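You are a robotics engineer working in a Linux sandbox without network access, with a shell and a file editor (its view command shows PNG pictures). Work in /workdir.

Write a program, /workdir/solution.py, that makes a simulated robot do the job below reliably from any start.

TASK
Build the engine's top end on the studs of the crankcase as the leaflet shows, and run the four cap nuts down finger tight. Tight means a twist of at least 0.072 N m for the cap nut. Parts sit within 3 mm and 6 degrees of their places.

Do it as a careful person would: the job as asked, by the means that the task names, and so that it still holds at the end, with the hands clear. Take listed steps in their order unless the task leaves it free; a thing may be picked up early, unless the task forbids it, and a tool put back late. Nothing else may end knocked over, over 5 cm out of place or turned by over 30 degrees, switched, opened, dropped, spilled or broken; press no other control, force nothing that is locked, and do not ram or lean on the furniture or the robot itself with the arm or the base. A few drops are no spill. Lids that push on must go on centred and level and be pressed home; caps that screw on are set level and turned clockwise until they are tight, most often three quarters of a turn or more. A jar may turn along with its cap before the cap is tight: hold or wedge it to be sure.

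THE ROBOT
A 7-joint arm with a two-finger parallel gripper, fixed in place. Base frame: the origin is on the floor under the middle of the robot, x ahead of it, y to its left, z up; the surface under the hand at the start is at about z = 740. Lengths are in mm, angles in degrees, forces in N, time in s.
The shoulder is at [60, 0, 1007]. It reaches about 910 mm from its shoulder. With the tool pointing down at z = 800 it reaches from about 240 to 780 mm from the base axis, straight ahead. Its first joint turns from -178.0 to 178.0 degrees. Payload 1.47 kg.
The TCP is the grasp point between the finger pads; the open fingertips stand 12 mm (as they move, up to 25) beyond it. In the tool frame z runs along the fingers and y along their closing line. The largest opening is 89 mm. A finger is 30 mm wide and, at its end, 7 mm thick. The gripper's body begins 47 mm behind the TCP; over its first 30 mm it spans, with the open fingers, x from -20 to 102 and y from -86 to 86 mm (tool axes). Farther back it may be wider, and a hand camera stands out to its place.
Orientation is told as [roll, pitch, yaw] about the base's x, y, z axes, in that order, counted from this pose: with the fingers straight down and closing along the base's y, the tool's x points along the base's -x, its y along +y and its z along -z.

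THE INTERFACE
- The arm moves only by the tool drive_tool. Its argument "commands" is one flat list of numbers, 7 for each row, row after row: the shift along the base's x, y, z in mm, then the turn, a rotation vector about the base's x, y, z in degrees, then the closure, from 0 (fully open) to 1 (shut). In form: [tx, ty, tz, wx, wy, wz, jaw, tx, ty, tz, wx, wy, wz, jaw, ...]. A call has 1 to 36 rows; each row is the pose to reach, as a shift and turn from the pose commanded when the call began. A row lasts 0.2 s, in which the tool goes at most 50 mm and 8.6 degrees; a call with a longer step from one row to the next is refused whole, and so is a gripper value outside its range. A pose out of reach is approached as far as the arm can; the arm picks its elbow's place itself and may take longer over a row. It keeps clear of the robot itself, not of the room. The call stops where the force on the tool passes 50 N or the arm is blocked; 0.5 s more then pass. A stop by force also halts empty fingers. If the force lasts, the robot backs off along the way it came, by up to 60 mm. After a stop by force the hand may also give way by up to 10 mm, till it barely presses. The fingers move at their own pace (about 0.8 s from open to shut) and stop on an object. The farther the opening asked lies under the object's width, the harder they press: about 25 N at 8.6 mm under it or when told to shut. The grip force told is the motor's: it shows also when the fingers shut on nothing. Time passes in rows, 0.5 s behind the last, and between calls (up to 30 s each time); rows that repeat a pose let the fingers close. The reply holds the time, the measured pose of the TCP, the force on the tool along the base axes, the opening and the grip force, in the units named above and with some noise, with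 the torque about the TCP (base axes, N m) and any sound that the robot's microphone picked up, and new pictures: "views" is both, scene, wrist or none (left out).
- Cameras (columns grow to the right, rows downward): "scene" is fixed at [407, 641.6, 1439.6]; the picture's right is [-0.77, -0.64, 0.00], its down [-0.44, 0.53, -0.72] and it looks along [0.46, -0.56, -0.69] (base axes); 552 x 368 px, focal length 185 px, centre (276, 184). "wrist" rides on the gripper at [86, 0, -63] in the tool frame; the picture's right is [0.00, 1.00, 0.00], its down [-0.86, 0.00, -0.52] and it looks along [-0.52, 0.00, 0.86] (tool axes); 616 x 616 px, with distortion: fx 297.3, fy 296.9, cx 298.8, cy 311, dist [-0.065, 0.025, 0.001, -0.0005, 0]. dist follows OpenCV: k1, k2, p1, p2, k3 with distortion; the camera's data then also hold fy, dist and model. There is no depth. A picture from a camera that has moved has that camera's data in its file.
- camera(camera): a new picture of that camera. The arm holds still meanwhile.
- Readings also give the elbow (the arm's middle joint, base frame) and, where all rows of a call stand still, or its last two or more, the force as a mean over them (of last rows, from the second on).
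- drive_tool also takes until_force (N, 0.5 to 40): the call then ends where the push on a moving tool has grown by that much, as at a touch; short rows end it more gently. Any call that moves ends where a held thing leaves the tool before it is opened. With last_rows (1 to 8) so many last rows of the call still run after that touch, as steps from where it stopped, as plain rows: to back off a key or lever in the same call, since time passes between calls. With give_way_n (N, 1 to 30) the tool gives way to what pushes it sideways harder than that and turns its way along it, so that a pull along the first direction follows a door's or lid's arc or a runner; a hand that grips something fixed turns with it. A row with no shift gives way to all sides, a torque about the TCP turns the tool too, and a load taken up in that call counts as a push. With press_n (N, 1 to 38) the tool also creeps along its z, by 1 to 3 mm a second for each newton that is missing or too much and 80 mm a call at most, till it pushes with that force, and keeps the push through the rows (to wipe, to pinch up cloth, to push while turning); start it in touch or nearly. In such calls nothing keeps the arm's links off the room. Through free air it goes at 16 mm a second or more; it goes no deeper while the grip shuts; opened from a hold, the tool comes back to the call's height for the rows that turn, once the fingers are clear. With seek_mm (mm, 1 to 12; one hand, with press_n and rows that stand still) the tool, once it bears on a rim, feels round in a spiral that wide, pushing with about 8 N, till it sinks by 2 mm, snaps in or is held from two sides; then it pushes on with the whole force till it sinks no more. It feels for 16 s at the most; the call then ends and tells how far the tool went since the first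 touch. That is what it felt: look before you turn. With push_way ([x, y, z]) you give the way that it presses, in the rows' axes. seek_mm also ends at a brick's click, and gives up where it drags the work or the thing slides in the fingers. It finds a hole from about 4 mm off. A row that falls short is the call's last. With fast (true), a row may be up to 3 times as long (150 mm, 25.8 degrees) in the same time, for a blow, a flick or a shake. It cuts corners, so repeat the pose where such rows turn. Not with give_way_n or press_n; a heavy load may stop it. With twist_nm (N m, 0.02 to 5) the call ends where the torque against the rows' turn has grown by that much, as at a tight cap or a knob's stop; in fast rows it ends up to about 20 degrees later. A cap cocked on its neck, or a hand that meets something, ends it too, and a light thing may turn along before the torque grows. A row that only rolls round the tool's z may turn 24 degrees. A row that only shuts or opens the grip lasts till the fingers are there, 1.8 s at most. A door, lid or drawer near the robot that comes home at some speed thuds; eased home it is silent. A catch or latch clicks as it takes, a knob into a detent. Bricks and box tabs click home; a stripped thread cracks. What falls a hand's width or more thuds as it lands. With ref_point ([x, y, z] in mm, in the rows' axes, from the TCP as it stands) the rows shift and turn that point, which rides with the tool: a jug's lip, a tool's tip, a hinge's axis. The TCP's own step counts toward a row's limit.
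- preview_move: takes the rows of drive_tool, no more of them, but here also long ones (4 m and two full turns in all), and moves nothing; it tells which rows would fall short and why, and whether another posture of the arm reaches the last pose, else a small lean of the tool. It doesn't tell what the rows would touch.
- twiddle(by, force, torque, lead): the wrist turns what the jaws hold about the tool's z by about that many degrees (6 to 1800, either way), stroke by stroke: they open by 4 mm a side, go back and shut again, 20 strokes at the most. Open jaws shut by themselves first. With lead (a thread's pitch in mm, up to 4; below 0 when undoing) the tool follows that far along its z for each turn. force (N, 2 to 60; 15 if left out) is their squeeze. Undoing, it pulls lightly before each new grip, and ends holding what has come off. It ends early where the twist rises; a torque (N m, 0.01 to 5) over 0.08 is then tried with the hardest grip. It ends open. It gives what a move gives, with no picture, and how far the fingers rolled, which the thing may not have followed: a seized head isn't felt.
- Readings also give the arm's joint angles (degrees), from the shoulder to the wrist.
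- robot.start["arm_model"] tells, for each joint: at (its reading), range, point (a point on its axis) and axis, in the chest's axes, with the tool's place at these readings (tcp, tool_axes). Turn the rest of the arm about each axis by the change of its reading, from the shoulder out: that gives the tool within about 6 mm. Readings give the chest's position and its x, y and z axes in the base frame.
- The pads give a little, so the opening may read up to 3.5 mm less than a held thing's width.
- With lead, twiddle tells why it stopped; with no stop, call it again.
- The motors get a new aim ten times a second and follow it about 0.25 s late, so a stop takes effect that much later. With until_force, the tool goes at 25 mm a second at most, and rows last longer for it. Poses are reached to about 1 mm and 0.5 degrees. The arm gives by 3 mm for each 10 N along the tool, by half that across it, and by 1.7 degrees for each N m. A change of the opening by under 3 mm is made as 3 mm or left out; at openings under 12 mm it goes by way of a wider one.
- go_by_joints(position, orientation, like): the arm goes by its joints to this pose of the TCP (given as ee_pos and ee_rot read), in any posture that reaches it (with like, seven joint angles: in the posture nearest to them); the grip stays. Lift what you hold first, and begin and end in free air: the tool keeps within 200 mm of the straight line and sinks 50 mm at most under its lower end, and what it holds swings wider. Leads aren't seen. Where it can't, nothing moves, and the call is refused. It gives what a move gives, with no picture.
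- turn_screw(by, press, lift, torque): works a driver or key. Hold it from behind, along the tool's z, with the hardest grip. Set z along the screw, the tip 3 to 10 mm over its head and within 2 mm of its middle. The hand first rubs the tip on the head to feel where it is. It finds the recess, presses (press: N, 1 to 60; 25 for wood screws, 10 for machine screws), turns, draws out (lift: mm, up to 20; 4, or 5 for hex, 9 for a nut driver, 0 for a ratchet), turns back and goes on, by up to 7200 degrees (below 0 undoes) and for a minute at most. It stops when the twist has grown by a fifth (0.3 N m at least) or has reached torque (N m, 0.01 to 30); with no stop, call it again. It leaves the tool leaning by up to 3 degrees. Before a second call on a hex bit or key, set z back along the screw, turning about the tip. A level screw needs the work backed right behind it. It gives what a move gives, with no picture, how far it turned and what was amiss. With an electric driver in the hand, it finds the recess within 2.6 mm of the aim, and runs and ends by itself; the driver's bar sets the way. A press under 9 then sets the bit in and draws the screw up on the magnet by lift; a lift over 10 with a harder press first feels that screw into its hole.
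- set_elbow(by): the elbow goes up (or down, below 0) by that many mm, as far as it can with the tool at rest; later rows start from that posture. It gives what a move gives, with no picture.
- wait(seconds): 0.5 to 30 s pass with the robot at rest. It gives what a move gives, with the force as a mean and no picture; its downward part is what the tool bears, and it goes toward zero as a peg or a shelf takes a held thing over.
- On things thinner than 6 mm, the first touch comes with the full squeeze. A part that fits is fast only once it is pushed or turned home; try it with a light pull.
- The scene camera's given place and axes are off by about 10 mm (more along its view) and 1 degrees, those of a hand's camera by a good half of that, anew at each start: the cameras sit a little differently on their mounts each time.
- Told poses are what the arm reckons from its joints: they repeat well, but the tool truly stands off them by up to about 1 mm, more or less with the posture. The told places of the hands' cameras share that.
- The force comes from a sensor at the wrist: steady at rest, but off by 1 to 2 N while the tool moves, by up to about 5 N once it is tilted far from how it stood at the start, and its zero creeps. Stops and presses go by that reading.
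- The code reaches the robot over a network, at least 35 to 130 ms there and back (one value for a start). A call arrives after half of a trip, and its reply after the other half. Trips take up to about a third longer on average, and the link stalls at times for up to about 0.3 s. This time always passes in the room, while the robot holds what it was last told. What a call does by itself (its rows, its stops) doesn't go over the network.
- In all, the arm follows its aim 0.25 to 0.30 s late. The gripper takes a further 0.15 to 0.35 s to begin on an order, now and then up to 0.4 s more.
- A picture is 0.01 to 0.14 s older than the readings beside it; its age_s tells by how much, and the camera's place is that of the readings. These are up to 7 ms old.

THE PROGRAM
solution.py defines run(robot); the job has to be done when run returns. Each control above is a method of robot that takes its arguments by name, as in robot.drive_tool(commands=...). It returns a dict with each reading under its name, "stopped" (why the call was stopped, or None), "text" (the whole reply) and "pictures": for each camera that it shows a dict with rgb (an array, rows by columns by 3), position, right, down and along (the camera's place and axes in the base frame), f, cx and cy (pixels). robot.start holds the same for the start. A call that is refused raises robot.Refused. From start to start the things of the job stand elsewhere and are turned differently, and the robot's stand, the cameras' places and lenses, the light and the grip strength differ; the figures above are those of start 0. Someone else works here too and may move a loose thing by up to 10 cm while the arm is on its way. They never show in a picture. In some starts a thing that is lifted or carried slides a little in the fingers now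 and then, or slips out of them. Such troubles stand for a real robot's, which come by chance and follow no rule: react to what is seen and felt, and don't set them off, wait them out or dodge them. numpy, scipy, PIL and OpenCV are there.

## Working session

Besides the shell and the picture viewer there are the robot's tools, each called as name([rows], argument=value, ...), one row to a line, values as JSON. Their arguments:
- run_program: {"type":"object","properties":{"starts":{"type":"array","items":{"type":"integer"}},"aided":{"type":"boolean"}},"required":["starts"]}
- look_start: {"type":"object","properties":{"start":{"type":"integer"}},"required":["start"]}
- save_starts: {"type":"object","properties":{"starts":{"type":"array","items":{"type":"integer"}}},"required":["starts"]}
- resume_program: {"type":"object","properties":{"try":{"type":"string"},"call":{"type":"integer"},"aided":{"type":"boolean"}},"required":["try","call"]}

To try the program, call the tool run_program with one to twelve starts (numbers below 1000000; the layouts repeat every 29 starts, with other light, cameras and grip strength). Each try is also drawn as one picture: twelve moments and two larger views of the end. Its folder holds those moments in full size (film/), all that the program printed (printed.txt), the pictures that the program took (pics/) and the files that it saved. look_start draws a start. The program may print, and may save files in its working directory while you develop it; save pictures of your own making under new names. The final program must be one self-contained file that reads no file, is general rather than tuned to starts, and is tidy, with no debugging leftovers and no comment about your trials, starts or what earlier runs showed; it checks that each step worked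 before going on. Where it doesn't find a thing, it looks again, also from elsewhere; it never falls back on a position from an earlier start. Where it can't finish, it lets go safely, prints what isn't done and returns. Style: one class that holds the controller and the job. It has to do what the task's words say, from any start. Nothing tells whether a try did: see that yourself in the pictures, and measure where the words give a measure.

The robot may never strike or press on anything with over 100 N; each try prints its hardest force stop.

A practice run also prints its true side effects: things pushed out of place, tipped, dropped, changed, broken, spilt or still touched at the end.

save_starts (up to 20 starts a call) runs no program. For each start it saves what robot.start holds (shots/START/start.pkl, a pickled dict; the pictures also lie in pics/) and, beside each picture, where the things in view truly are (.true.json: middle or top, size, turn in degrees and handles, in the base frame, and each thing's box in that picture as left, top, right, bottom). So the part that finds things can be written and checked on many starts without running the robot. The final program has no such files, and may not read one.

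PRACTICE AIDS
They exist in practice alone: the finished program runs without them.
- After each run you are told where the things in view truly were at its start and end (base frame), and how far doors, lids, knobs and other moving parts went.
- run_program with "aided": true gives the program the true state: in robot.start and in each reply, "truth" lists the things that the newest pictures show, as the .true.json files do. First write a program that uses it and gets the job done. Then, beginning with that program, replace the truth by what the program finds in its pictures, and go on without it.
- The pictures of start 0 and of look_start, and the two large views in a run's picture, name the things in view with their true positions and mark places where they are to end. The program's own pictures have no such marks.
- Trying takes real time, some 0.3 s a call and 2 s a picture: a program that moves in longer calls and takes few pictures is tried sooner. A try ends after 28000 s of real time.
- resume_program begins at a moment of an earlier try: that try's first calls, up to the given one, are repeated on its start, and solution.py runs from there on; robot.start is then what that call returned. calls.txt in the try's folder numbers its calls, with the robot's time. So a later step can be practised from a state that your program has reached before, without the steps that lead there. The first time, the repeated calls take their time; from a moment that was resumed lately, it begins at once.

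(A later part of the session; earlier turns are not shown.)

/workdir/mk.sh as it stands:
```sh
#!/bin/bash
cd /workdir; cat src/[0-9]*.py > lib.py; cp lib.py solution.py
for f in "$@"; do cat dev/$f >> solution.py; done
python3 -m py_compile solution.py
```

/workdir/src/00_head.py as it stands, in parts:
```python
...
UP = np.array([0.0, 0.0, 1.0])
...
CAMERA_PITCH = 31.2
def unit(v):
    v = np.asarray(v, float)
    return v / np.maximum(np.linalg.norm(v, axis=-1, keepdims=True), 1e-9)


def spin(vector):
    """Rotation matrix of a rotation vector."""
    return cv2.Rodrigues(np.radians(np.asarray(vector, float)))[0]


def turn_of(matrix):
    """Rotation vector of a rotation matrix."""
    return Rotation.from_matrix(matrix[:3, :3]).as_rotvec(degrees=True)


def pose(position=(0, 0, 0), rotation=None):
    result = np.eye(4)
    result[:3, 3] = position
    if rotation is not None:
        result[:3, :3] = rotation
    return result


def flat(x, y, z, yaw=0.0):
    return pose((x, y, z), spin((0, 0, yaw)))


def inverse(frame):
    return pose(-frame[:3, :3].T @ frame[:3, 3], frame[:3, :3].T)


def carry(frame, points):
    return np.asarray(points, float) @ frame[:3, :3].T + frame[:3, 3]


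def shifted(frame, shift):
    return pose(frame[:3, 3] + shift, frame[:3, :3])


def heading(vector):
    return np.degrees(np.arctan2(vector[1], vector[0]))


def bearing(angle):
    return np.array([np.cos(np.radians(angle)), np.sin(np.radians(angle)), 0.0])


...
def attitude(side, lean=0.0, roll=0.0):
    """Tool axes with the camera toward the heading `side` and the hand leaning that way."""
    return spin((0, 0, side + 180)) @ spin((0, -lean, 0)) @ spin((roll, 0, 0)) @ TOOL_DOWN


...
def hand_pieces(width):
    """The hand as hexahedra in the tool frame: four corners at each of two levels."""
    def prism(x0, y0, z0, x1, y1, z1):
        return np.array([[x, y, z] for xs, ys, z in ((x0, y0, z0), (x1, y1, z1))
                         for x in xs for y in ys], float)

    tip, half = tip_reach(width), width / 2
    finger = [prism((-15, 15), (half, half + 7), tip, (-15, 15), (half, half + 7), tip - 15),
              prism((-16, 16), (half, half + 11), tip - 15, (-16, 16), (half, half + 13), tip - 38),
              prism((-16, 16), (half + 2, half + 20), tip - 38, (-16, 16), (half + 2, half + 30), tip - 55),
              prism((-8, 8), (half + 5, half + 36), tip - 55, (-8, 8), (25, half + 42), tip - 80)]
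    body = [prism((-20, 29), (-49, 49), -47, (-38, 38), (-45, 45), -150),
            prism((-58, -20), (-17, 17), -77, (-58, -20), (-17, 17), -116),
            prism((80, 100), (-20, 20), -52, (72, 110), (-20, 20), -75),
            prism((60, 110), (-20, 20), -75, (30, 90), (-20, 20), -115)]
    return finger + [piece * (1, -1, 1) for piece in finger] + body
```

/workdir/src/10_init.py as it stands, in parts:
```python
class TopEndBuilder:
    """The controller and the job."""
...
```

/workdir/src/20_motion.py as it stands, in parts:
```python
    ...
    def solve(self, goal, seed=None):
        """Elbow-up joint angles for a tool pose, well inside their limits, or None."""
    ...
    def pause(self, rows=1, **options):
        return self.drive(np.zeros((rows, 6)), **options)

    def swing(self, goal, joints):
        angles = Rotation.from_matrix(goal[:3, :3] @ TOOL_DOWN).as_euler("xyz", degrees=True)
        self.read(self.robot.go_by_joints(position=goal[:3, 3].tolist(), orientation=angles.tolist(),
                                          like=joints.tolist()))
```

View /workdir/v/a.png

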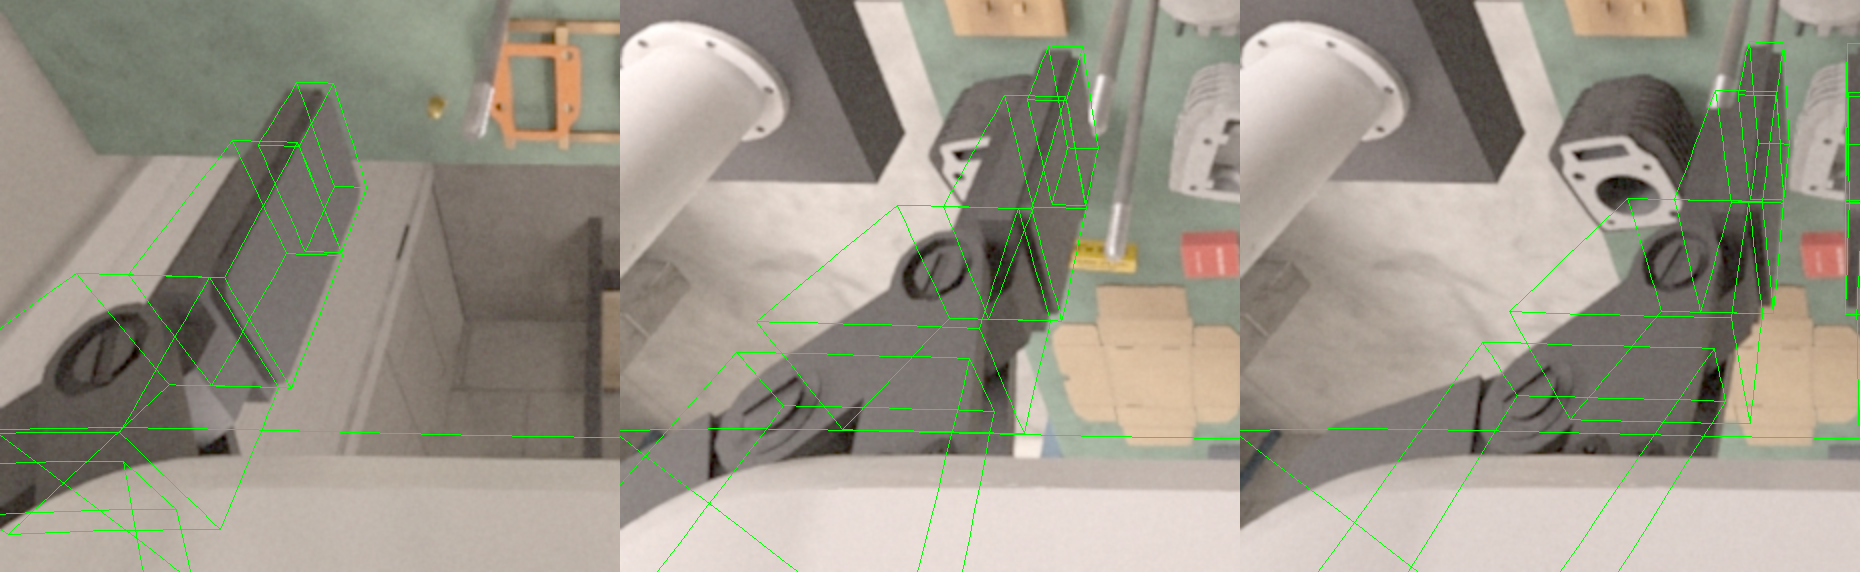

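```bash
cd /workdir; sed -i 's/(half, half + 11), tip - 15, (-16, 16), (half, half + 13), tip - 38/(half, half + 10), tip - 15, (-16, 16), (half, half + 11), tip - 38/' src/00_head.py
cat > src/30_camera.py <<'E'

    # ------------------------------------------------------------------ the hand camera

    def snap(self):
        """A picture from the hand, at rest."""
        picture = self.pause(views="wrist")["pictures"]["wrist"]
        told = np.array([picture["right"], picture["down"], picture["along"]]).T
        told = Rotation.from_matrix(told).as_matrix()
        if self.mount is None:
            self.mount = pose(told.T @ (picture["position"] - self.tool[:3, 3]))
            self.told_axes = self.tool[:3, :3].T @ told
        lens = np.array([[picture["f"], 0, picture["cx"]], [0, picture["fy"], picture["cy"]], [0, 0, 1]])
        view = Record(rgb=np.ascontiguousarray(picture["rgb"]), lens=lens, dist=np.array(picture["dist"], float),
                      told=pose(self.tool[:3, 3], told), tool=self.tool.copy(), width=self.width)
        return self.develop(view)

    def develop(self, view):
        """Sets the picture's true camera pose and marks what the hand doesn't hide."""
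        view.eye = view.told @ self.mount
        view.clear = np.ones(view.rgb.shape[:2], np.uint8)
        weights = np.linspace(0, 1, 6)[:, None, None, None]
        for piece in hand_pieces(view.width)[:9]:
            points = (weights * piece[:, None] + (1 - weights) * piece[None]).reshape(-1, 3)
            local = carry(inverse(view.eye) @ view.tool, points)
            ahead = np.hypot(local[:, 0], local[:, 1]) < 2.2 * local[:, 2]
            if ahead.sum() > 2:
                pixels = self.project(view, carry(view.tool, points[ahead]))
                cv2.fillConvexPoly(view.clear, cv2.convexHull(np.round(pixels).astype(np.int32)), 0)
        view.clear[[0, -1]] = view.clear[:, [0, -1]] = 0
        view.clear = cv2.erode(view.clear, np.ones((5, 5), np.uint8))
        return view

    @staticmethod
    def project(view, points):
        local = carry(inverse(view.eye), points)
        depth = np.maximum(local[..., 2], 0.3 * np.hypot(local[..., 0], local[..., 1]) + 1e-6)
        x, y = local[..., 0] / depth, local[..., 1] / depth
        k1, k2, p1, p2, k3 = view.dist
        r = x * x + y * y
        gain = 1 + r * (k1 + r * (k2 + r * k3))
        u = x * gain + 2 * p1 * x * y + p2 * (r + 2 * x * x)
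        v = y * gain + 2 * p2 * x * y + p1 * (r + 2 * y * y)
        return np.stack([u * view.lens[0, 0] + view.lens[0, 2], v * view.lens[1, 1] + view.lens[1, 2]], -1)

    @staticmethod
    def sight_lines(view, pixels):
        """Directions in the camera's frame, with a depth of one."""
        pixels = np.asarray(pixels, float).reshape(-1, 1, 2)
        plane = cv2.undistortPointsIter(pixels, view.lens, view.dist, None, None, (3, 20, 1e-8))[:, 0]
        return np.c_[plane, np.ones(len(plane))]

    @staticmethod
    def sample(image, pixels, mode=cv2.INTER_LINEAR):
        flat_pixels = np.asarray(pixels, np.float32).reshape(-1, 2)
        count = len(flat_pixels)
        padded = np.resize(flat_pixels, (count // 512 + 1, 512, 2))
        values = cv2.remap(image, padded, None, mode)
        return values.reshape(-1, *image.shape[2:])[:count].reshape(*np.shape(pixels)[:-1], *image.shape[2:])

    @staticmethod
    def lattice(frame, half_x, half_y, step):
        """Points of a level grid round a frame's origin: rows along y, columns along x."""
        x, y = np.meshgrid(np.arange(-half_x, half_x + step / 2, step), np.arange(-half_y, half_y + step / 2, step))
        return carry(frame, np.stack([x, y, np.zeros_like(x)], -1))

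    def rectify(self, view, points):
        """The picture's colours at the points, and where it shows them."""
        pixels = self.project(view, points)
        return self.sample(view.rgb, pixels), self.sample(view.clear, pixels, cv2.INTER_NEAREST) > 0

    def calibrate(self, views):
        """Finds how the camera truly sits on the hand from features that the pictures share."""
        sift, matcher = cv2.SIFT_create(1500, contrastThreshold=0.015, enable_precise_upscale=True), cv2.BFMatcher()
        features = []
        for view in views:
            mask = cv2.erode(view.clear, np.ones((51, 51), np.uint8))
            spots, marks = sift.detectAndCompute(cv2.cvtColor(view.rgb, cv2.COLOR_RGB2GRAY), mask)
            features.append((self.sight_lines(view, [spot.pt for spot in spots]), marks))
        pairs, lines = [], []
        for i, j in itertools.combinations(range(len(views)), 2):
            for best, second in matcher.knnMatch(features[i][1], features[j][1], k=2):
                if best.distance < 0.7 * second.distance:
                    pairs.append((i, j))
                    lines.append((features[i][0][best.queryIdx], features[j][0][best.trainIdx]))
        pairs, lines = np.array(pairs), unit(lines)
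        told, first = np.array([view.told for view in views]), self.mount

        def misses(change, chosen):
            eyes = (told @ first @ pose(change[:3], spin(change[3:])))[pairs[chosen]]
            rays = np.einsum("nkij,nkj->nki", eyes[..., :3, :3], lines[chosen])
            base = eyes[:, 1, :3, 3] - eyes[:, 0, :3, 3]
            normals = np.cross(base[:, None], rays)
            return 300 * np.sum(rays[:, 0] * normals[:, 1], -1) / np.sqrt(np.sum(normals ** 2, (1, 2)) + 1e-6)

        change = np.zeros(6)
        for gate, scale in ((30, 4), (6, 1), (2, 0.4)):
            chosen = np.abs(misses(change, slice(None))) < gate
            change = least_squares(misses, change, args=(chosen,), loss="cauchy", f_scale=scale).x
        self.mount = first @ pose(change[:3], spin(change[3:]))
        for view in views:
            self.develop(view)
        return np.sum(np.abs(misses(change, slice(None))) < 1)

    def camera_pose(self, eye, side, tilt):
        """The tool pose that puts the camera at `eye`, looking away from `side`, `tilt` off the vertical."""
        rotation = attitude(side, tilt - CAMERA_PITCH)
        return pose(eye - rotation @ self.told_axes @ self.mount[:3, 3], rotation)
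E
cat > dev/survey.py <<'E'


import pickle, time
def run(robot):
    b=TopEndBuilder(robot); t0=time.time(); V=[]; TR={}
    def shot(tag):
        v=b.snap(); v.tag=tag; v.q=b.joints; V.append(v)
        for t in b.reply.get('truth',[]): TR[(t['name'],tuple(t['centre']))]=t
        return v
    def goto(T):
        q=b.solve(T)
        if q is None or abs(q[6])>168 or q[3]<8 or q[3]>170 or q[5]<10: return False
        try: b.swing(T,q); return True
        except robot.Refused as e: print('refused',e); return False
    shot('start'); S=b.shoulder*[1,1,0]
    az0=heading(b.tool[:3,3]-S)
    for az in (az0-35,az0,az0+35):
        print(goto(b.camera_pose(S+bearing(az)*450+UP*1230,az+25,8)),b.joints); shot('over')
    P=b.lattice(flat(450,100,748),500,760,4); red=np.zeros(P.shape[:2]); n=np.zeros(P.shape[:2])
    for v in V:
        im,ok=b.rectify(v,P); im=im.astype(float)+5
        red+=ok&(im[...,0]>2.2*im[...,1])&(im[...,1]<1.4*im[...,2]); n+=ok
    red=np.minimum(1,2*red/np.maximum(n,1)).astype(np.float32); best=(-1,)
    for yaw in range(0,180,3):
        L=np.abs(b.lattice(flat(0,0,0,-yaw),140,140,4)); d=np.maximum(L[...,0]-93,L[...,1]-72)
        K=((d<0)&(d>-22))*1.-((d>6)&(d<25))*1.
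        sc=cv2.filter2D(red,-1,K.astype(np.float32)); k=np.unravel_index(sc.argmax(),sc.shape)
        if sc[k]>best[0]: best=(sc[k],P[k],yaw)
    _,c,yaw=best
    if bearing(yaw+90)@(c-S)<0: yaw-=180
    E=flat(c[0],c[1],740,yaw); E=shifted(E,E[:3,0]*5); print('engine',best[0],E[:3,3],yaw)
    for k,(X,Y) in enumerate([(-255,-130),(-255,130),(-85,130),(-85,-130),(85,-130),(85,130),(255,130),(255,-130)]):
        eye=carry(E,(X,Y,385)); done=False
        for pull in (0,40,80,120,160,200):
            az=heading(eye-S); e=eye-bearing(az)*pull
            for ds in np.array((70,40,100,10))*(1 if k%2 else -1):
                if goto(b.camera_pose(e,az+ds,8)): done=True; break
            if done: break
        print(X,Y,pull,ds,b.joints); shot('survey')
    top=carry(E,(0,0,300)); az=heading(top-S)
    for ds in (-135,-45,45,135):
        print(goto(pose(top,attitude(az+ds))),b.joints); shot('stud')
    m0=b.mount.copy(); n=b.calibrate(V); D=inverse(m0)@b.mount; print('cal',n,D[:3,3],turn_of(D))
    pickle.dump(dict(V=V,TR=list(TR.values()),E=E,m0=m0,mount=b.mount,told_axes=b.told_axes,arm=b.arm,start={k:v for k,v in robot.start.items() if k!='pictures'}),open('survey.pk','wb'))
    print(time.time()-t0)
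E
./mk.sh survey.py
```

```text
(no output)
```

run_program(starts=[0,18], aided=true)

```text
start 0: the program ran to its end; ended at 67 s after 31 calls; force stops 0; side effects: none; picture: runs/009_start0/film.png
truly, at the start (base frame, mm): new cylinder barrel middle [326.0, -33.0, 778.0], turned -77.0 degrees; new cylinder head middle [500.0, -31.0, 766.0], turned -102.0 degrees; finned cam cover middle [627.0, -59.0, 752.0], turned -102.0 degrees; base gasket middle [302.0, 451.0, 753.0], turned -91.0 degrees; fire ring gasket middle [414.0, 450.0, 753.0], turned -91.0 degrees; cover gasket middle [526.0, 448.0, 753.0], turned -91.0 degrees; hollow dowel middle [635.0, 160.0, 748.0], turned -62.0 degrees; hollow dowel middle [591.0, 335.0, 748.0], turned -40.0 degrees; hollow dowel middle [613.0, 268.0, 748.0], turned 28.0 degrees; hollow dowel middle [267.0, 281.0, 748.0], turned 21.0 degrees; new camshaft middle [493.0, 78.0, 755.0], turned -14.0 degrees; cap nut middle [609.0, 471.0, 748.0], turned 132.0 degrees; cap nut middle [591.0, 211.0, 748.0], turned 117.0 degrees; cap nut middle [586.0, 77.0, 748.0], turned 155.0 degrees; spark plug box middle [365.0, -225.0, 750.0], turned -6.0 degrees; piston ring box middle [480.0, -225.0, 748.0], turned -86.0 degrees
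truly, at the end (base frame, mm): new cylinder barrel middle [326.0, -33.0, 778.0], turned -77.0 degrees; new cylinder head middle [500.0, -31.0, 766.0], turned -102.0 degrees; finned cam cover middle [627.0, -59.0, 752.0], turned -102.0 degrees; base gasket middle [302.0, 451.0, 753.0], turned -91.0 degrees; fire ring gasket middle [414.0, 450.0, 753.0], turned -91.0 degrees; cover gasket middle [526.0, 448.0, 753.0], turned -91.0 degrees; hollow dowel middle [635.0, 160.0, 748.0], turned -62.0 degrees; hollow dowel middle [591.0, 335.0, 748.0], turned -40.0 degrees; hollow dowel middle [613.0, 268.0, 748.0], turned 28.0 degrees; new camshaft middle [493.0, 78.0, 755.0], turned -14.0 degrees; cap nut middle [609.0, 471.0, 748.0], turned 132.0 degrees; cap nut middle [470.0, 316.0, 748.0], turned -78.0 degrees; cap nut middle [591.0, 211.0, 748.0], turned 117.0 degrees; cap nut middle [586.0, 77.0, 748.0], turned 155.0 degrees; dowel block middle [330.0, 207.0, 749.0], turned -90.0 degrees; gasket rest middle [414.0, 449.0, 746.0], turned -91.0 degrees
truly, parts that move: brown mailer left inner wall turns from 90 (shut) to 0 (open) degrees: 0 at the start, 0 to 0 on the way, 0 at the end; brown mailer left wall top turns from 90 (shut) to 0 (open) degrees: 0 at the start, 0 to 0 on the way, 0 at the end; brown mailer left front ear turns from 90 (shut) to 0 (open) degrees: -0 at the start, -0 to -0 on the way, -0 at the end; brown mailer left outer wall turns from 90 (shut) to 0 (open) degrees: -0 at the start, -0 to -0 on the way, -0 at the end; brown mailer left back ear turns from 90 (shut) to 0 (open) degrees: 0 at the start, 0 to 0 on the way, 0 at the end
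True [-55.  -29.9  -0.2 124.   14.1  67.3 -38.5]
True [-20.2 -29.6  -0.2 123.6  14.3  67.6 -38.7]
True [ 1.500e+01 -3.010e+01  1.000e-01  1.241e+02  1.390e+01  6.720e+01
 -3.810e+01]
engine 383.33334 [481.73832022 195.00685233 740.        ] -93
-255 -130 0 -70 [ 68.1   8.    3.5  99.6 -25.1  72.   92.8]
-255 130 0 40 [ 28.6  28.3   1.9  74.2  18.2  62.8 -54.2]
-85 130 0 -70 [ 40.5  22.2  -1.3  80.5 -23.2  75.7  88.7]
-85 -130 0 70 [ 24.3 -17.4  -0.4 126.6  24.3  72.5 -97.9]
85 -130 0 -70 [ 47.1 -36.5   2.4 140.7 -22.1  79.3 101.8]
85 130 0 70 [ -3.8   9.3  -0.3  98.   24.4  72.1 -92. ]
255 130 0 -70 [ 15.2   6.9  -7.4 101.1 -23.6  71.6  92.2]
255 -130 0 70 [ -44.6  -41.5    2.   143.2   24.2   84.2 -106. ]
True [ 18.   -2.8   6.7 108.    0.4  74.9 134.4]
True [ 19.2  -2.7   5.5 107.8   0.2  75.   44.9]
True [ 20.5  -2.9   4.3 108.1   0.   74.7 -44.9]
True [ 2.190e+01 -2.800e+00  2.900e+00  1.080e+02  1.000e-01  7.490e+01
 -1.352e+02]
cal 4009 [ 3.99828067 -1.04807265 -5.85586346] [-0.62971409  0.00196805 -0.67545285]
45.669450521469116

start 18: the program ran to its end; ended at 64 s after 31 calls; force stops 0; side effects: none; picture: runs/009_start18/film.png
truly, at the start (base frame, mm): new cylinder barrel middle [771.0, -242.0, 778.0], turned -47.0 degrees; new cylinder head middle [840.0, -68.0, 766.0], turned -2.0 degrees; finned cam cover middle [767.0, 188.0, 752.0], turned -27.0 degrees; base gasket middle [360.0, 151.0, 753.0], turned -46.0 degrees; fire ring gasket middle [440.0, 229.0, 753.0], turned -46.0 degrees; cover gasket middle [521.0, 307.0, 753.0], turned -46.0 degrees; hollow dowel middle [555.0, -103.0, 748.0], turned -179.0 degrees; hollow dowel middle [506.0, -43.0, 748.0], turned -100.0 degrees; hollow dowel middle [720.0, -172.0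, 748.0], turned -128.0 degrees; new camshaft middle [654.0, -37.0, 755.0], turned -48.0 degrees; cap nut middle [545.0, 197.0, 748.0], turned 130.0 degrees; cap nut middle [437.0, 162.0, 748.0], turned -77.0 degrees; cap nut middle [418.0, 274.0, 762.0], turned 168.0 degrees; cap nut middle [665.0, -155.0, 748.0], turned -118.0 degrees
truly, at the end (base frame, mm): new cylinder barrel middle [771.0, -242.0, 778.0], turned -47.0 degrees; new cylinder head middle [840.0, -68.0, 766.0], turned -2.0 degrees; finned cam cover middle [767.0, 188.0, 752.0], turned -27.0 degrees; base gasket middle [360.0, 151.0, 753.0], turned -46.0 degrees; fire ring gasket middle [440.0, 229.0, 753.0], turned -46.0 degrees; cover gasket middle [521.0, 307.0, 753.0], turned -46.0 degrees; hollow dowel middle [555.0, -103.0, 748.0], turned -179.0 degrees; hollow dowel middle [506.0, -43.0, 748.0], turned -100.0 degrees; hollow dowel middle [639.0, 177.0, 756.0], turned -122.0 degrees; hollow dowel middle [720.0, -172.0, 748.0], turned -128.0 degrees; new camshaft middle [654.0, -37.0, 755.0], turned -48.0 degrees; cap nut middle [545.0, 197.0, 748.0], turned 130.0 degrees; cap nut middle [437.0, 162.0, 748.0], turned -77.0 degrees; cap nut middle [418.0, 274.0, 762.0], turned 168.0 degrees; cap nut middle [665.0, -155.0, 748.0], turned -118.0 degrees; dowel block middle [546.0, -9.0, 749.0], turned -45.0 degrees
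True [-82.7 -29.9   0.8 123.8  14.6  67.5 -38.9]
True [-44.5 -29.6  -1.5 123.6  13.1  67.2 -37.6]
True [-10.9 -29.8  -0.3 123.8  13.7  67.2 -38.1]
engine 267.66666 [661.53553391  88.46446609 740.        ] -45
-255 -130 0 -70 [ 51.  -24.4  -0.3 132.3 -24.3  74.5  99.7]
-255 130 0 70 [ 21.1  23.7   1.1  78.4  23.3  76.3 -88.3]
-85 130 0 -70 [ 35.2  36.6  -3.6  58.7 -20.8  81.6  83.9]
-85 -130 0 70 [ -9.8 -10.1  -1.  119.7  24.3  71.  -96.2]
85 -130 0 -70 [ 10.1  12.7  -2.4  93.5 -23.7  72.9  90.8]
85 130 0 40 [  1.2  41.    0.1  54.1  17.9  69.5 -51.7]
255 130 80 -10 [ 1.9 39.2  0.1 58.7 -5.5 59.5 14. ]
255 -130 0 40 [-23.8  27.3   1.   75.6  18.9  62.3 -54.7]
True [ 10.5  27.9  -3.1  67.4   1.4  84.7 134.3]
True [ 8.2 28.1  0.3 67.1 -0.3 84.9 45.1]
True [  6.6  27.9   2.7  67.4  -1.3  84.6 -44.3]
True [   6.3   28.     2.9   67.3   -1.2   84.6 -134.2]
cal 2612 [-6.2101248   0.6904391  12.99219211] [-0.00236488 -0.58725042  0.20540097]
42.299853801727295
```

```bash
cd /workdir; ls runs; du -sh runs; df -h . | tail -1
```

```text
002_start1
003_start0
004_start0
005_start0
006_start0
007_start3
008_start3
009_start0
009_start18
279M	runs
/dev/vda        252G  1.7G   80G   3% /
```

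```bash
cd /workdir
sed -i 's/^import pickle, time$/import pickle, time\nLOG=open("log.txt","w")\n_print=print\ndef print(*a): _print(*a,file=LOG,flush=True)/' dev/survey.py; ./mk.sh survey.py
```

```text
(no output)
```

run_program(starts=[1,2,3,4,5,6,7,8,9], aided=true)

```text
start 1: the program ran to its end; ended at 67 s after 31 calls; force stops 0; side effects: none; picture: runs/010_start1/film.png
truly, at the start (base frame, mm): new cylinder barrel middle [359.0, -423.0, 778.0], turned -6.0 degrees; new cylinder head middle [636.0, -393.0, 766.0], turned -122.0 degrees; finned cam cover middle [668.0, -108.0, 752.0], turned 49.0 degrees; base gasket middle [389.0, 115.0, 753.0], turned -91.0 degrees; fire ring gasket middle [501.0, 114.0, 753.0], turned -91.0 degrees; cover gasket middle [613.0, 112.0, 753.0], turned -91.0 degrees; hollow dowel middle [677.0, -7.0, 748.0], turned -45.0 degrees; hollow dowel middle [451.0, -104.0, 748.0], turned -145.0 degrees; hollow dowel middle [498.0, -400.0, 748.0], turned -20.0 degrees; hollow dowel middle [560.0, -299.0, 748.0], turned 106.0 degrees; new camshaft middle [475.0, -462.0, 755.0], turned -130.0 degrees; cap nut middle [479.0, -214.0, 756.0], turned 78.0 degrees; cap nut middle [606.0, 136.0, 748.0], turned -157.0 degrees; cap nut middle [625.0, -269.0, 748.0], turned 177.0 degrees; cap nut middle [391.0, 193.0, 748.0], turned -8.0 degrees; dowel block middle [380.0, -143.0, 749.0], turned -90.0 degrees
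truly, at the end (base frame, mm): new cylinder barrel middle [359.0, -423.0, 778.0], turned -6.0 degrees; new cylinder head middle [636.0, -393.0, 766.0], turned -122.0 degrees; finned cam cover middle [668.0, -108.0, 752.0], turned 49.0 degrees; base gasket middle [389.0, 115.0, 753.0], turned -91.0 degrees; fire ring gasket middle [501.0, 114.0, 753.0], turned -91.0 degrees; cover gasket middle [613.0, 112.0, 753.0], turned -91.0 degrees; hollow dowel middle [677.0, -7.0, 748.0], turned -45.0 degrees; hollow dowel middle [451.0, -104.0, 748.0], turned -145.0 degrees; hollow dowel middle [498.0, -400.0, 748.0], turned -20.0 degrees; hollow dowel middle [560.0, -299.0, 748.0], turned 106.0 degrees; new camshaft middle [475.0, -462.0, 755.0], turned -130.0 degrees; cap nut middle [479.0, -214.0, 756.0], turned 78.0 degrees; cap nut middle [625.0, -269.0, 748.0], turned 177.0 degrees; dowel block middle [380.0, -143.0, 749.0], turned -90.0 degrees; gasket rest middle [501.0, 113.0, 746.0], turned -91.0 degrees; top end leaflet middle [861.0, -308.0, 873.0], turned -90.0 degrees
truly, parts that move: brown mailer left inner wall turns from 90 (shut) to 0 (open) degrees: 0 at the start, 0 to 0 on the way, 0 at the end

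start 2: the program ran to its end; ended at 64 s after 31 calls; force stops 0; side effects: none; picture: runs/010_start2/film.png
truly, at the start (base frame, mm): new cylinder barrel middle [289.0, 184.0, 778.0], turned 27.0 degrees; new cylinder head middle [427.0, 292.0, 766.0], turned 31.0 degrees; finned cam cover middle [456.0, 451.0, 752.0], turned -33.0 degrees; base gasket middle [-4.0, 555.0, 753.0], turned -41.0 degrees; fire ring gasket middle [70.0, 640.0, 753.0], turned -41.0 degrees; cover gasket middle [143.0, 724.0, 753.0], turned -41.0 degrees; hollow dowel middle [365.0, 614.0, 748.0], turned -75.0 degrees; hollow dowel middle [233.0, 381.0, 748.0], turned -118.0 degrees; hollow dowel middle [321.0, 586.0, 748.0], turned -18.0 degrees; new camshaft middle [354.0, 385.0, 755.0], turned -142.0 degrees; cap nut middle [119.0, 795.0, 748.0], turned -162.0 degrees; cap nut middle [153.0, 542.0, 748.0], turned -63.0 degrees; cap nut middle [-68.0, 600.0, 748.0], turned -170.0 degrees
truly, at the end (base frame, mm): new cylinder barrel middle [289.0, 184.0, 778.0], turned 27.0 degrees; new cylinder head middle [427.0, 292.0, 766.0], turned 31.0 degrees; finned cam cover middle [456.0, 451.0, 752.0], turned -33.0 degrees; base gasket middle [-4.0, 555.0, 753.0], turned -41.0 degrees; fire ring gasket middle [70.0, 640.0, 753.0], turned -41.0 degrees; cover gasket middle [143.0, 724.0, 753.0], turned -41.0 degrees; hollow dowel middle [365.0, 614.0, 748.0], turned -75.0 degrees; hollow dowel middle [233.0, 381.0, 748.0], turned -118.0 degrees; hollow dowel middle [321.0, 586.0, 748.0], turned -18.0 degrees; new camshaft middle [354.0, 385.0, 755.0], turned -142.0 degrees; cap nut middle [119.0, 795.0, 748.0], turned -162.0 degrees; cap nut middle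 [153.0, 542.0, 748.0], turned -63.0 degrees; cap nut middle [380.0, 148.0, 748.0], turned 67.0 degrees; dowel block middle [158.0, 380.0, 749.0], turned -45.0 degrees; gasket rest middle [70.0, 639.0, 746.0], turned -41.0 degrees
truly, parts that move: brown mailer left inner wall turns from 90 (shut) to 0 (open) degrees: 0 at the start, 0 to 0 on the way, 0 at the end; brown mailer left wall top turns from 90 (shut) to 0 (open) degrees: 0 at the start, 0 to 0 on the way, 0 at the end

start 3: the program ran to its end; ended at 66 s after 31 calls; force stops 0; side effects: none; picture: runs/010_start3/film.png
truly, at the start (base frame, mm): new cylinder barrel middle [399.0, -169.0, 778.0], turned 101.0 degrees; new cylinder head middle [519.0, -29.0, 766.0], turned -82.0 degrees; finned cam cover middle [647.0, -49.0, 752.0], turned -102.0 degrees; base gasket middle [405.0, 401.0, 753.0], turned -91.0 degrees; fire ring gasket middle [517.0, 398.0, 753.0], turned -91.0 degrees; cover gasket middle [629.0, 395.0, 753.0], turned -91.0 degrees; hollow dowel middle [630.0, 210.0, 748.0], turned 135.0 degrees; hollow dowel middle [334.0, -66.0, 748.0], turned -60.0 degrees; new camshaft middle [568.0, -169.0, 755.0], turned 41.0 degrees; cap nut middle [537.0, 344.0, 761.0], turned -6.0 degrees; cap nut middle [525.0, 412.0, 762.0], turned 142.0 degrees; cap nut middle [378.0, 429.0, 762.0], turned -91.0 degrees; cap nut middle [534.0, 297.0, 748.0], turned 131.0 degrees; dowel block middle [380.0, 157.0, 749.0], turned -90.0 degrees
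truly, at the end (base frame, mm): new cylinder barrel middle [399.0, -169.0, 778.0], turned 101.0 degrees; new cylinder head middle [519.0, -29.0, 766.0], turned -82.0 degrees; finned cam cover middle [647.0, -49.0, 752.0], turned -102.0 degrees; base gasket middle [405.0, 401.0, 753.0], turned -91.0 degrees; fire ring gasket middle [517.0, 398.0, 753.0], turned -91.0 degrees; cover gasket middle [629.0, 395.0, 753.0], turned -91.0 degrees; hollow dowel middle [642.0, 134.0, 748.0], turned -136.0 degrees; hollow dowel middle [630.0, 210.0, 748.0], turned 135.0 degrees; hollow dowel middle [334.0, -66.0, 748.0], turned -60.0 degrees; hollow dowel middle [640.0, 94.0, 748.0], turned 68.0 degrees; new camshaft middle [568.0, -169.0, 755.0], turned 41.0 degrees; cap nut middle [537.0, 344.0, 761.0], turned -6.0 degrees; cap nut middle [525.0, 412.0, 762.0], turned 142.0 degrees; cap nut middle [378.0, 429.0, 762.0], turned -91.0 degrees; cap nut middle [534.0, 297.0, 748.0], turned 131.0 degrees; dowel block middle [380.0, 157.0, 749.0], turned -90.0 degrees
truly, parts that move: brown mailer left inner wall turns from 90 (shut) to 0 (open) degrees: 0 at the start, 0 to 0 on the way, 0 at the end; brown mailer left wall top turns from 90 (shut) to 0 (open) degrees: 0 at the start, 0 to 0 on the way, 0 at the end

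start 4: the program ran to its end; ended at 67 s after 31 calls; force stops 0; side effects: none; picture: runs/010_start4/film.png
truly, at the start (base frame, mm): new cylinder barrel middle [376.0, -223.0, 778.0], turned -88.0 degrees; new cylinder head middle [523.0, -256.0, 766.0], turned -176.0 degrees; finned cam cover middle [667.0, -215.0, 752.0], turned -110.0 degrees; base gasket middle [375.0, 316.0, 753.0], turned -100.0 degrees; fire ring gasket middle [494.0, 307.0, 753.0], turned -94.0 degrees; cover gasket middle [605.0, 300.0, 753.0], turned -94.0 degrees; hollow dowel middle [582.0, 201.0, 748.0], turned 82.0 degrees; hollow dowel middle [588.0, -74.0, 748.0], turned -102.0 degrees; hollow dowel middle [439.0, 180.0, 748.0], turned -167.0 degrees; hollow dowel middle [686.0, 50.0, 748.0], turned -70.0 degrees; new camshaft middle [441.0, 248.0, 755.0], turned -51.0 degrees; cap nut middle [609.0, 288.0, 746.0], turned -178.0 degrees; cap nut middle [391.0, 394.0, 746.0], turned 123.0 degrees; cap nut middle [315.0, -31.0, 748.0], turned 33.0 degrees; cap nut middle [437.0, 145.0, 746.0], turned -44.0 degrees; gasket rest middle [493.0, 307.0, 746.0], turned -94.0 degrees
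truly, at the end (base frame, mm): new cylinder barrel middle [376.0, -223.0, 778.0], turned -88.0 degrees; new cylinder head middle [523.0, -256.0, 766.0], turned -176.0 degrees; finned cam cover middle [667.0, -215.0, 752.0], turned -110.0 degrees; base gasket middle [375.0, 316.0, 753.0], turned -100.0 degrees; fire ring gasket middle [494.0, 307.0, 753.0], turned -94.0 degrees; cover gasket middle [605.0, 300.0, 753.0], turned -94.0 degrees; hollow dowel middle [582.0, 201.0, 748.0], turned 82.0 degrees; hollow dowel middle [588.0, -74.0, 748.0], turned -102.0 degrees; hollow dowel middle [439.0, 180.0, 748.0], turned -167.0 degrees; hollow dowel middle [686.0, 50.0, 748.0], turned -70.0 degrees; new camshaft middle [441.0, 248.0, 755.0], turned -51.0 degrees; cap nut middle [609.0, 288.0, 746.0], turned -178.0 degrees; cap nut middle [391.0, 394.0, 746.0], turned 123.0 degrees; cap nut middle [315.0, -31.0, 748.0], turned 33.0 degrees; cap nut middle [437.0, 145.0, 746.0], turned -44.0 degrees; dowel block middle [369.0, -4.0, 749.0], turned -89.0 degrees
truly, parts that move: brown mailer left inner wall turns from 90 (shut) to 0 (open) degrees: 0 at the start, 0 to 0 on the way, 0 at the end

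start 5: the program ran to its end; ended at 62 s after 31 calls; force stops 0; side effects: none; picture: runs/010_start5/film.png
truly, at the start (base frame, mm): new cylinder barrel middle [328.0, 78.0, 778.0], turned 14.0 degrees; new cylinder head middle [471.0, 151.0, 766.0], turned 1.0 degrees; finned cam cover middle [602.0, 165.0, 752.0], turned 97.0 degrees; base gasket middle [329.0, 654.0, 753.0], turned -93.0 degrees; fire ring gasket middle [441.0, 648.0, 753.0], turned -93.0 degrees; cover gasket middle [553.0, 641.0, 753.0], turned -93.0 degrees; hollow dowel middle [620.0, 399.0, 748.0], turned 46.0 degrees; hollow dowel middle [258.0, 448.0, 748.0], turned -104.0 degrees; hollow dowel middle [580.0, 310.0, 748.0], turned 6.0 degrees; new camshaft middle [322.0, 621.0, 760.0], turned -103.0 degrees; cap nut middle [417.0, 692.0, 762.0], turned 151.0 degrees; cap nut middle [338.0, 444.0, 760.0], turned -49.0 degrees; cap nut middle [629.0, 505.0, 748.0], turned -34.0 degrees; cap nut middle [453.0, 549.0, 747.0], turned -6.0 degrees; spark plug box middle [365.0, -25.0, 750.0], turned -6.0 degrees
truly, at the end (base frame, mm): new cylinder barrel middle [328.0, 78.0, 778.0], turned 14.0 degrees; new cylinder head middle [471.0, 151.0, 766.0], turned 1.0 degrees; finned cam cover middle [602.0, 165.0, 752.0], turned 97.0 degrees; base gasket middle [329.0, 654.0, 753.0], turned -93.0 degrees; fire ring gasket middle [441.0, 648.0, 753.0], turned -93.0 degrees; cover gasket middle [553.0, 641.0, 753.0], turned -93.0 degrees; hollow dowel middle [620.0, 399.0, 748.0], turned 46.0 degrees; hollow dowel middle [537.0, 528.0, 748.0], turned -170.0 degrees; new camshaft middle [322.0, 621.0, 760.0], turned -103.0 degrees; cap nut middle [417.0, 692.0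, 762.0], turned 151.0 degrees; cap nut middle [338.0, 444.0, 760.0], turned -49.0 degrees; cap nut middle [629.0, 505.0, 748.0], turned -34.0 degrees; cap nut middle [453.0, 549.0, 747.0], turned -6.0 degrees; dowel block middle [336.0, 394.0, 749.0], turned -86.0 degrees; gasket rest middle [441.0, 647.0, 746.0], turned -93.0 degrees; top end leaflet middle [804.0, 232.0, 873.0], turned -88.0 degrees
truly, parts that move: brown mailer left wall top turns from 90 (shut) to 0 (open) degrees: 0 at the start, 0 to 0 on the way, 0 at the end; brown mailer left inner wall turns from 90 (shut) to 0 (open) degrees: 0 at the start, 0 to 0 on the way, 0 at the end; brown mailer left outer wall turns from 90 (shut) to 0 (open) degrees: -0 at the start, -0 to -0 on the way, -0 at the end; brown mailer left back ear turns from 90 (shut) to 0 (open) degrees: 0 at the start, 0 to 0 on the way, 0 at the end; brown mailer left front ear turns from 90 (shut) to 0 (open) degrees: -0 at the start, -0 to -0 on the way, -0 at the end

start 6: the program ran to its end; ended at 66 s after 31 calls; force stops 0; side effects: none; picture: runs/010_start6/film.png
truly, at the start (base frame, mm): new cylinder barrel middle [361.0, -668.0, 778.0], turned -18.0 degrees; new cylinder head middle [588.0, -496.0, 766.0], turned 111.0 degrees; finned cam cover middle [554.0, -647.0, 752.0], turned 56.0 degrees; base gasket middle [315.0, -102.0, 753.0], turned -92.0 degrees; fire ring gasket middle [427.0, -106.0, 753.0], turned -92.0 degrees; cover gasket middle [539.0, -109.0, 753.0], turned -92.0 degrees; hollow dowel middle [516.0, -219.0, 748.0], turned 50.0 degrees; hollow dowel middle [443.0, -210.0, 748.0], turned 82.0 degrees; hollow dowel middle [622.0, -126.0, 748.0], turned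 -103.0 degrees; hollow dowel middle [378.0, -580.0, 748.0], turned 1.0 degrees; new camshaft middle [427.0, -461.0, 759.0], turned -115.0 degrees; cap nut middle [600.0, -354.0, 748.0], turned -128.0 degrees; cap nut middle [257.0, -127.0, 746.0], turned 166.0 degrees; cap nut middle [586.0, -210.0, 748.0], turned -47.0 degrees; cap nut middle [640.0, -348.0, 748.0], turned -44.0 degrees
truly, at the end (base frame, mm): new cylinder barrel middle [361.0, -668.0, 778.0], turned -18.0 degrees; new cylinder head middle [588.0, -496.0, 766.0], turned 111.0 degrees; finned cam cover middle [554.0, -647.0, 752.0], turned 56.0 degrees; base gasket middle [315.0, -102.0, 753.0], turned -92.0 degrees; fire ring gasket middle [427.0, -106.0, 753.0], turned -92.0 degrees; cover gasket middle [539.0, -109.0, 753.0], turned -92.0 degrees; hollow dowel middle [516.0, -219.0, 748.0], turned 50.0 degrees; hollow dowel middle [443.0, -210.0, 748.0], turned 82.0 degrees; hollow dowel middle [378.0, -580.0, 748.0], turned 1.0 degrees; new camshaft middle [427.0, -461.0, 759.0], turned -115.0 degrees; cap nut middle [600.0, -354.0, 748.0], turned -128.0 degrees; cap nut middle [586.0, -210.0, 748.0], turned -47.0 degrees; cap nut middle [640.0, -348.0, 748.0], turned -44.0 degrees; dowel block middle [330.0, -343.0, 749.0], turned -90.0 degrees; gasket rest middle [427.0, -106.0, 746.0], turned -92.0 degrees; top end leaflet middle [799.0, -428.0, 873.0], turned -89.0 degrees
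truly, parts that move: brown mailer left inner wall turns from 90 (shut) to 0 (open) degrees: 0 at the start, 0 to 0 on the way, 0 at the end

start 7: the program ran to its end; ended at 69 s after 31 calls; force stops 0; side effects: none; picture: runs/010_start7/film.png
truly, at the start (base frame, mm): new cylinder barrel middle [402.0, -206.0, 778.0], turned 65.0 degrees; new cylinder head middle [581.0, -144.0, 766.0], turned -157.0 degrees; finned cam cover middle [591.0, -7.0, 752.0], turned 93.0 degrees; base gasket middle [323.0, 350.0, 753.0], turned -90.0 degrees; fire ring gasket middle [435.0, 350.0, 753.0], turned -90.0 degrees; cover gasket middle [547.0, 350.0, 753.0], turned -90.0 degrees; hollow dowel middle [403.0, 251.0, 748.0], turned 136.0 degrees; hollow dowel middle [634.0, 334.0, 748.0], turned -144.0 degrees; hollow dowel middle [360.0, 244.0, 748.0], turned -19.0 degrees; hollow dowel middle [606.0, 67.0, 748.0], turned 31.0 degrees; new camshaft middle [396.0, -116.0, 755.0], turned -142.0 degrees; cap nut middle [552.0, 355.0, 748.0], turned 163.0 degrees; cap nut middle [585.0, 218.0, 748.0], turned -33.0 degrees; cap nut middle [404.0, 305.0, 762.0], turned -81.0 degrees; cap nut middle [592.0, 167.0, 748.0], turned 48.0 degrees; dowel block middle [318.0, 68.0, 749.0], turned -87.0 degrees
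truly, at the end (base frame, mm): new cylinder barrel middle [402.0, -206.0, 778.0], turned 65.0 degrees; new cylinder head middle [581.0, -144.0, 766.0], turned -157.0 degrees; finned cam cover middle [591.0, -7.0, 752.0], turned 93.0 degrees; base gasket middle [323.0, 350.0, 753.0], turned -90.0 degrees; fire ring gasket middle [435.0, 350.0, 753.0], turned -90.0 degrees; cover gasket middle [547.0, 350.0, 753.0], turned -90.0 degrees; hollow dowel middle [403.0, 251.0, 748.0], turned 136.0 degrees; hollow dowel middle [634.0, 334.0, 748.0], turned -144.0 degrees; hollow dowel middle [360.0, 244.0, 748.0], turned -19.0 degrees; hollow dowel middle [606.0, 67.0, 748.0], turned 31.0 degrees; new camshaft middle [396.0, -116.0, 755.0], turned -142.0 degrees; cap nut middle [552.0, 355.0, 748.0], turned 163.0 degrees; cap nut middle [585.0, 218.0, 748.0], turned -33.0 degrees; cap nut middle [404.0, 305.0, 762.0], turned -81.0 degrees; cap nut middle [592.0, 167.0, 748.0], turned 48.0 degrees; dowel block middle [318.0, 68.0, 749.0], turned -87.0 degrees
truly, parts that move: brown mailer left inner wall turns from 90 (shut) to 0 (open) degrees: 0 at the start, 0 to 0 on the way, 0 at the end; brown mailer left wall top turns from 90 (shut) to 0 (open) degrees: 0 at the start, 0 to 0 on the way, 0 at the end

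start 8: the program ran to its end; ended at 70 s after 31 calls; force stops 0; side effects: none; picture: runs/010_start8/film.png
truly, at the start (base frame, mm): new cylinder barrel middle [403.0, -239.0, 778.0], turned 5.0 degrees; new cylinder head middle [519.0, -117.0, 766.0], turned -171.0 degrees; finned cam cover middle [623.0, -265.0, 752.0], turned 82.0 degrees; base gasket middle [377.0, 306.0, 753.0], turned -89.0 degrees; fire ring gasket middle [489.0, 309.0, 753.0], turned -89.0 degrees; cover gasket middle [601.0, 311.0, 753.0], turned -89.0 degrees; hollow dowel middle [685.0, 93.0, 748.0], turned 121.0 degrees; hollow dowel middle [657.0, -82.0, 748.0], turned -104.0 degrees; hollow dowel middle [692.0, -48.0, 748.0], turned -45.0 degrees; hollow dowel middle [509.0, 193.0, 748.0], turned -124.0 degrees; new camshaft middle [333.0, 93.0, 761.0], turned 38.0 degrees; cap nut middle [436.0, -59.0, 746.0], turned -177.0 degrees; cap nut middle [650.0, 239.0, 746.0], turned -74.0 degrees; cap nut middle [487.0, 356.0, 762.0], turned 104.0 degrees
truly, at the end (base frame, mm): new cylinder barrel middle [403.0, -239.0, 778.0], turned 5.0 degrees; new cylinder head middle [519.0, -117.0, 766.0], turned -171.0 degrees; finned cam cover middle [623.0, -265.0, 752.0], turned 82.0 degrees; base gasket middle [377.0, 306.0, 753.0], turned -89.0 degrees; fire ring gasket middle [489.0, 309.0, 753.0], turned -89.0 degrees; cover gasket middle [601.0, 311.0, 753.0], turned -89.0 degrees; hollow dowel middle [685.0, 93.0, 748.0], turned 121.0 degrees; hollow dowel middle [657.0, -82.0, 748.0], turned -104.0 degrees; hollow dowel middle [692.0, -48.0, 748.0], turned -45.0 degrees; hollow dowel middle [509.0, 193.0, 748.0], turned -124.0 degrees; new camshaft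 middle [333.0, 93.0, 761.0], turned 38.0 degrees; cap nut middle [436.0, -59.0, 746.0], turned -177.0 degrees; cap nut middle [650.0, 239.0, 746.0], turned -74.0 degrees; cap nut middle [487.0, 356.0, 762.0], turned 104.0 degrees; cap nut middle [573.0, 179.0, 748.0], turned -168.0 degrees; dowel block middle [378.0, 32.0, 749.0], turned -96.0 degrees
truly, parts that move: brown mailer left inner wall turns from 90 (shut) to 0 (open) degrees: 0 at the start, 0 to 0 on the way, 0 at the end; brown mailer left wall top turns from 90 (shut) to 0 (open) degrees: 0 at the start, 0 to 0 on the way, 0 at the end

start 9: the program crashed; ended at 0 s after 1 calls; force stops 0; side effects: none; picture: runs/010_start9/film.png
truly, at the start (base frame, mm): new cylinder barrel middle [467.0, 164.0, 778.0], turned -134.0 degrees; new cylinder head middle [525.0, 410.0, 766.0], turned -41.0 degrees; finned cam cover middle [628.0, 323.0, 752.0], turned 24.0 degrees; base gasket middle [53.0, 549.0, 753.0], turned -45.0 degrees; fire ring gasket middle [132.0, 629.0, 753.0], turned -45.0 degrees; cover gasket middle [211.0, 709.0, 753.0], turned -45.0 degrees; hollow dowel middle [440.0, 359.0, 748.0], turned 71.0 degrees; hollow dowel middle [208.0, 538.0, 748.0], turned 47.0 degrees; hollow dowel middle [401.0, 728.0, 748.0], turned 124.0 degrees; hollow dowel middle [528.0, 279.0, 748.0], turned -167.0 degrees; new camshaft middle [339.0, 224.0, 755.0], turned -164.0 degrees; cap nut middle [325.0, 610.0, 748.0], turned -23.0 degrees; cap nut middle [208.0, 471.0, 748.0], turned -13.0 degrees; cap nut middle [90.0, 473.0, 748.0], turned 165.0 degrees; dowel block middle [228.0, 380.0, 749.0], turned -45.0 degrees
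truly, at the end (base frame, mm): new cylinder barrel middle [467.0, 164.0, 778.0], turned -134.0 degrees; new cylinder head middle [525.0, 410.0, 766.0], turned -41.0 degrees; finned cam cover middle [628.0, 323.0, 752.0], turned 24.0 degrees; base gasket middle [53.0, 549.0, 753.0], turned -45.0 degrees; fire ring gasket middle [132.0, 629.0, 753.0], turned -45.0 degrees; cover gasket middle [211.0, 709.0, 753.0], turned -45.0 degrees; hollow dowel middle [440.0, 359.0, 748.0], turned 71.0 degrees; hollow dowel middle [208.0, 538.0, 748.0], turned 47.0 degrees; hollow dowel middle [401.0, 728.0, 748.0], turned 124.0 degrees; hollow dowel middle [528.0, 279.0, 748.0], turned -167.0 degrees; new camshaft middle [339.0, 224.0, 755.0], turned -164.0 degrees; cap nut middle [325.0, 610.0, 748.0], turned -23.0 degrees; cap nut middle [208.0, 471.0, 748.0], turned -13.0 degrees; cap nut middle [90.0, 473.0, 748.0], turned 165.0 degrees; dowel block middle [228.0, 380.0, 749.0], turned -45.0 degrees
Traceback (most recent call last):
  File "solution.py", line 307, in run
    shot('start'); S=b.shoulder*[1,1,0]
    ~~~~^^^^^^^^^
  File "solution.py", line 299, in shot
    v=b.snap(); v.tag=tag; v.q=b.joints; V.append(v)
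  File "solution.py", line 188, in snap
    picture = self.pause(views="wrist")["pictures"]["wrist"]
              ~~~~~~~~~~^^^^^^^^^^^^^^^
  File "solution.py", line 177, in pause
    return self.drive(np.zeros((rows, 6)), **options)
           ~~~~~~~~~~^^^^^^^^^^^^^^^^^^^^^^^^^^^^^^^^
  File "solution.py", line 174, in drive
    return self.read(self.robot.drive_tool(commands=commands, **options))
                     ~~~~~~~~~~~~~~~~~~~~~^^^^^^^^^^^^^^^^^^^^^^^^^^^^^^
Refused: -0.0022522522522523403 is not a number from 0 to 1
```

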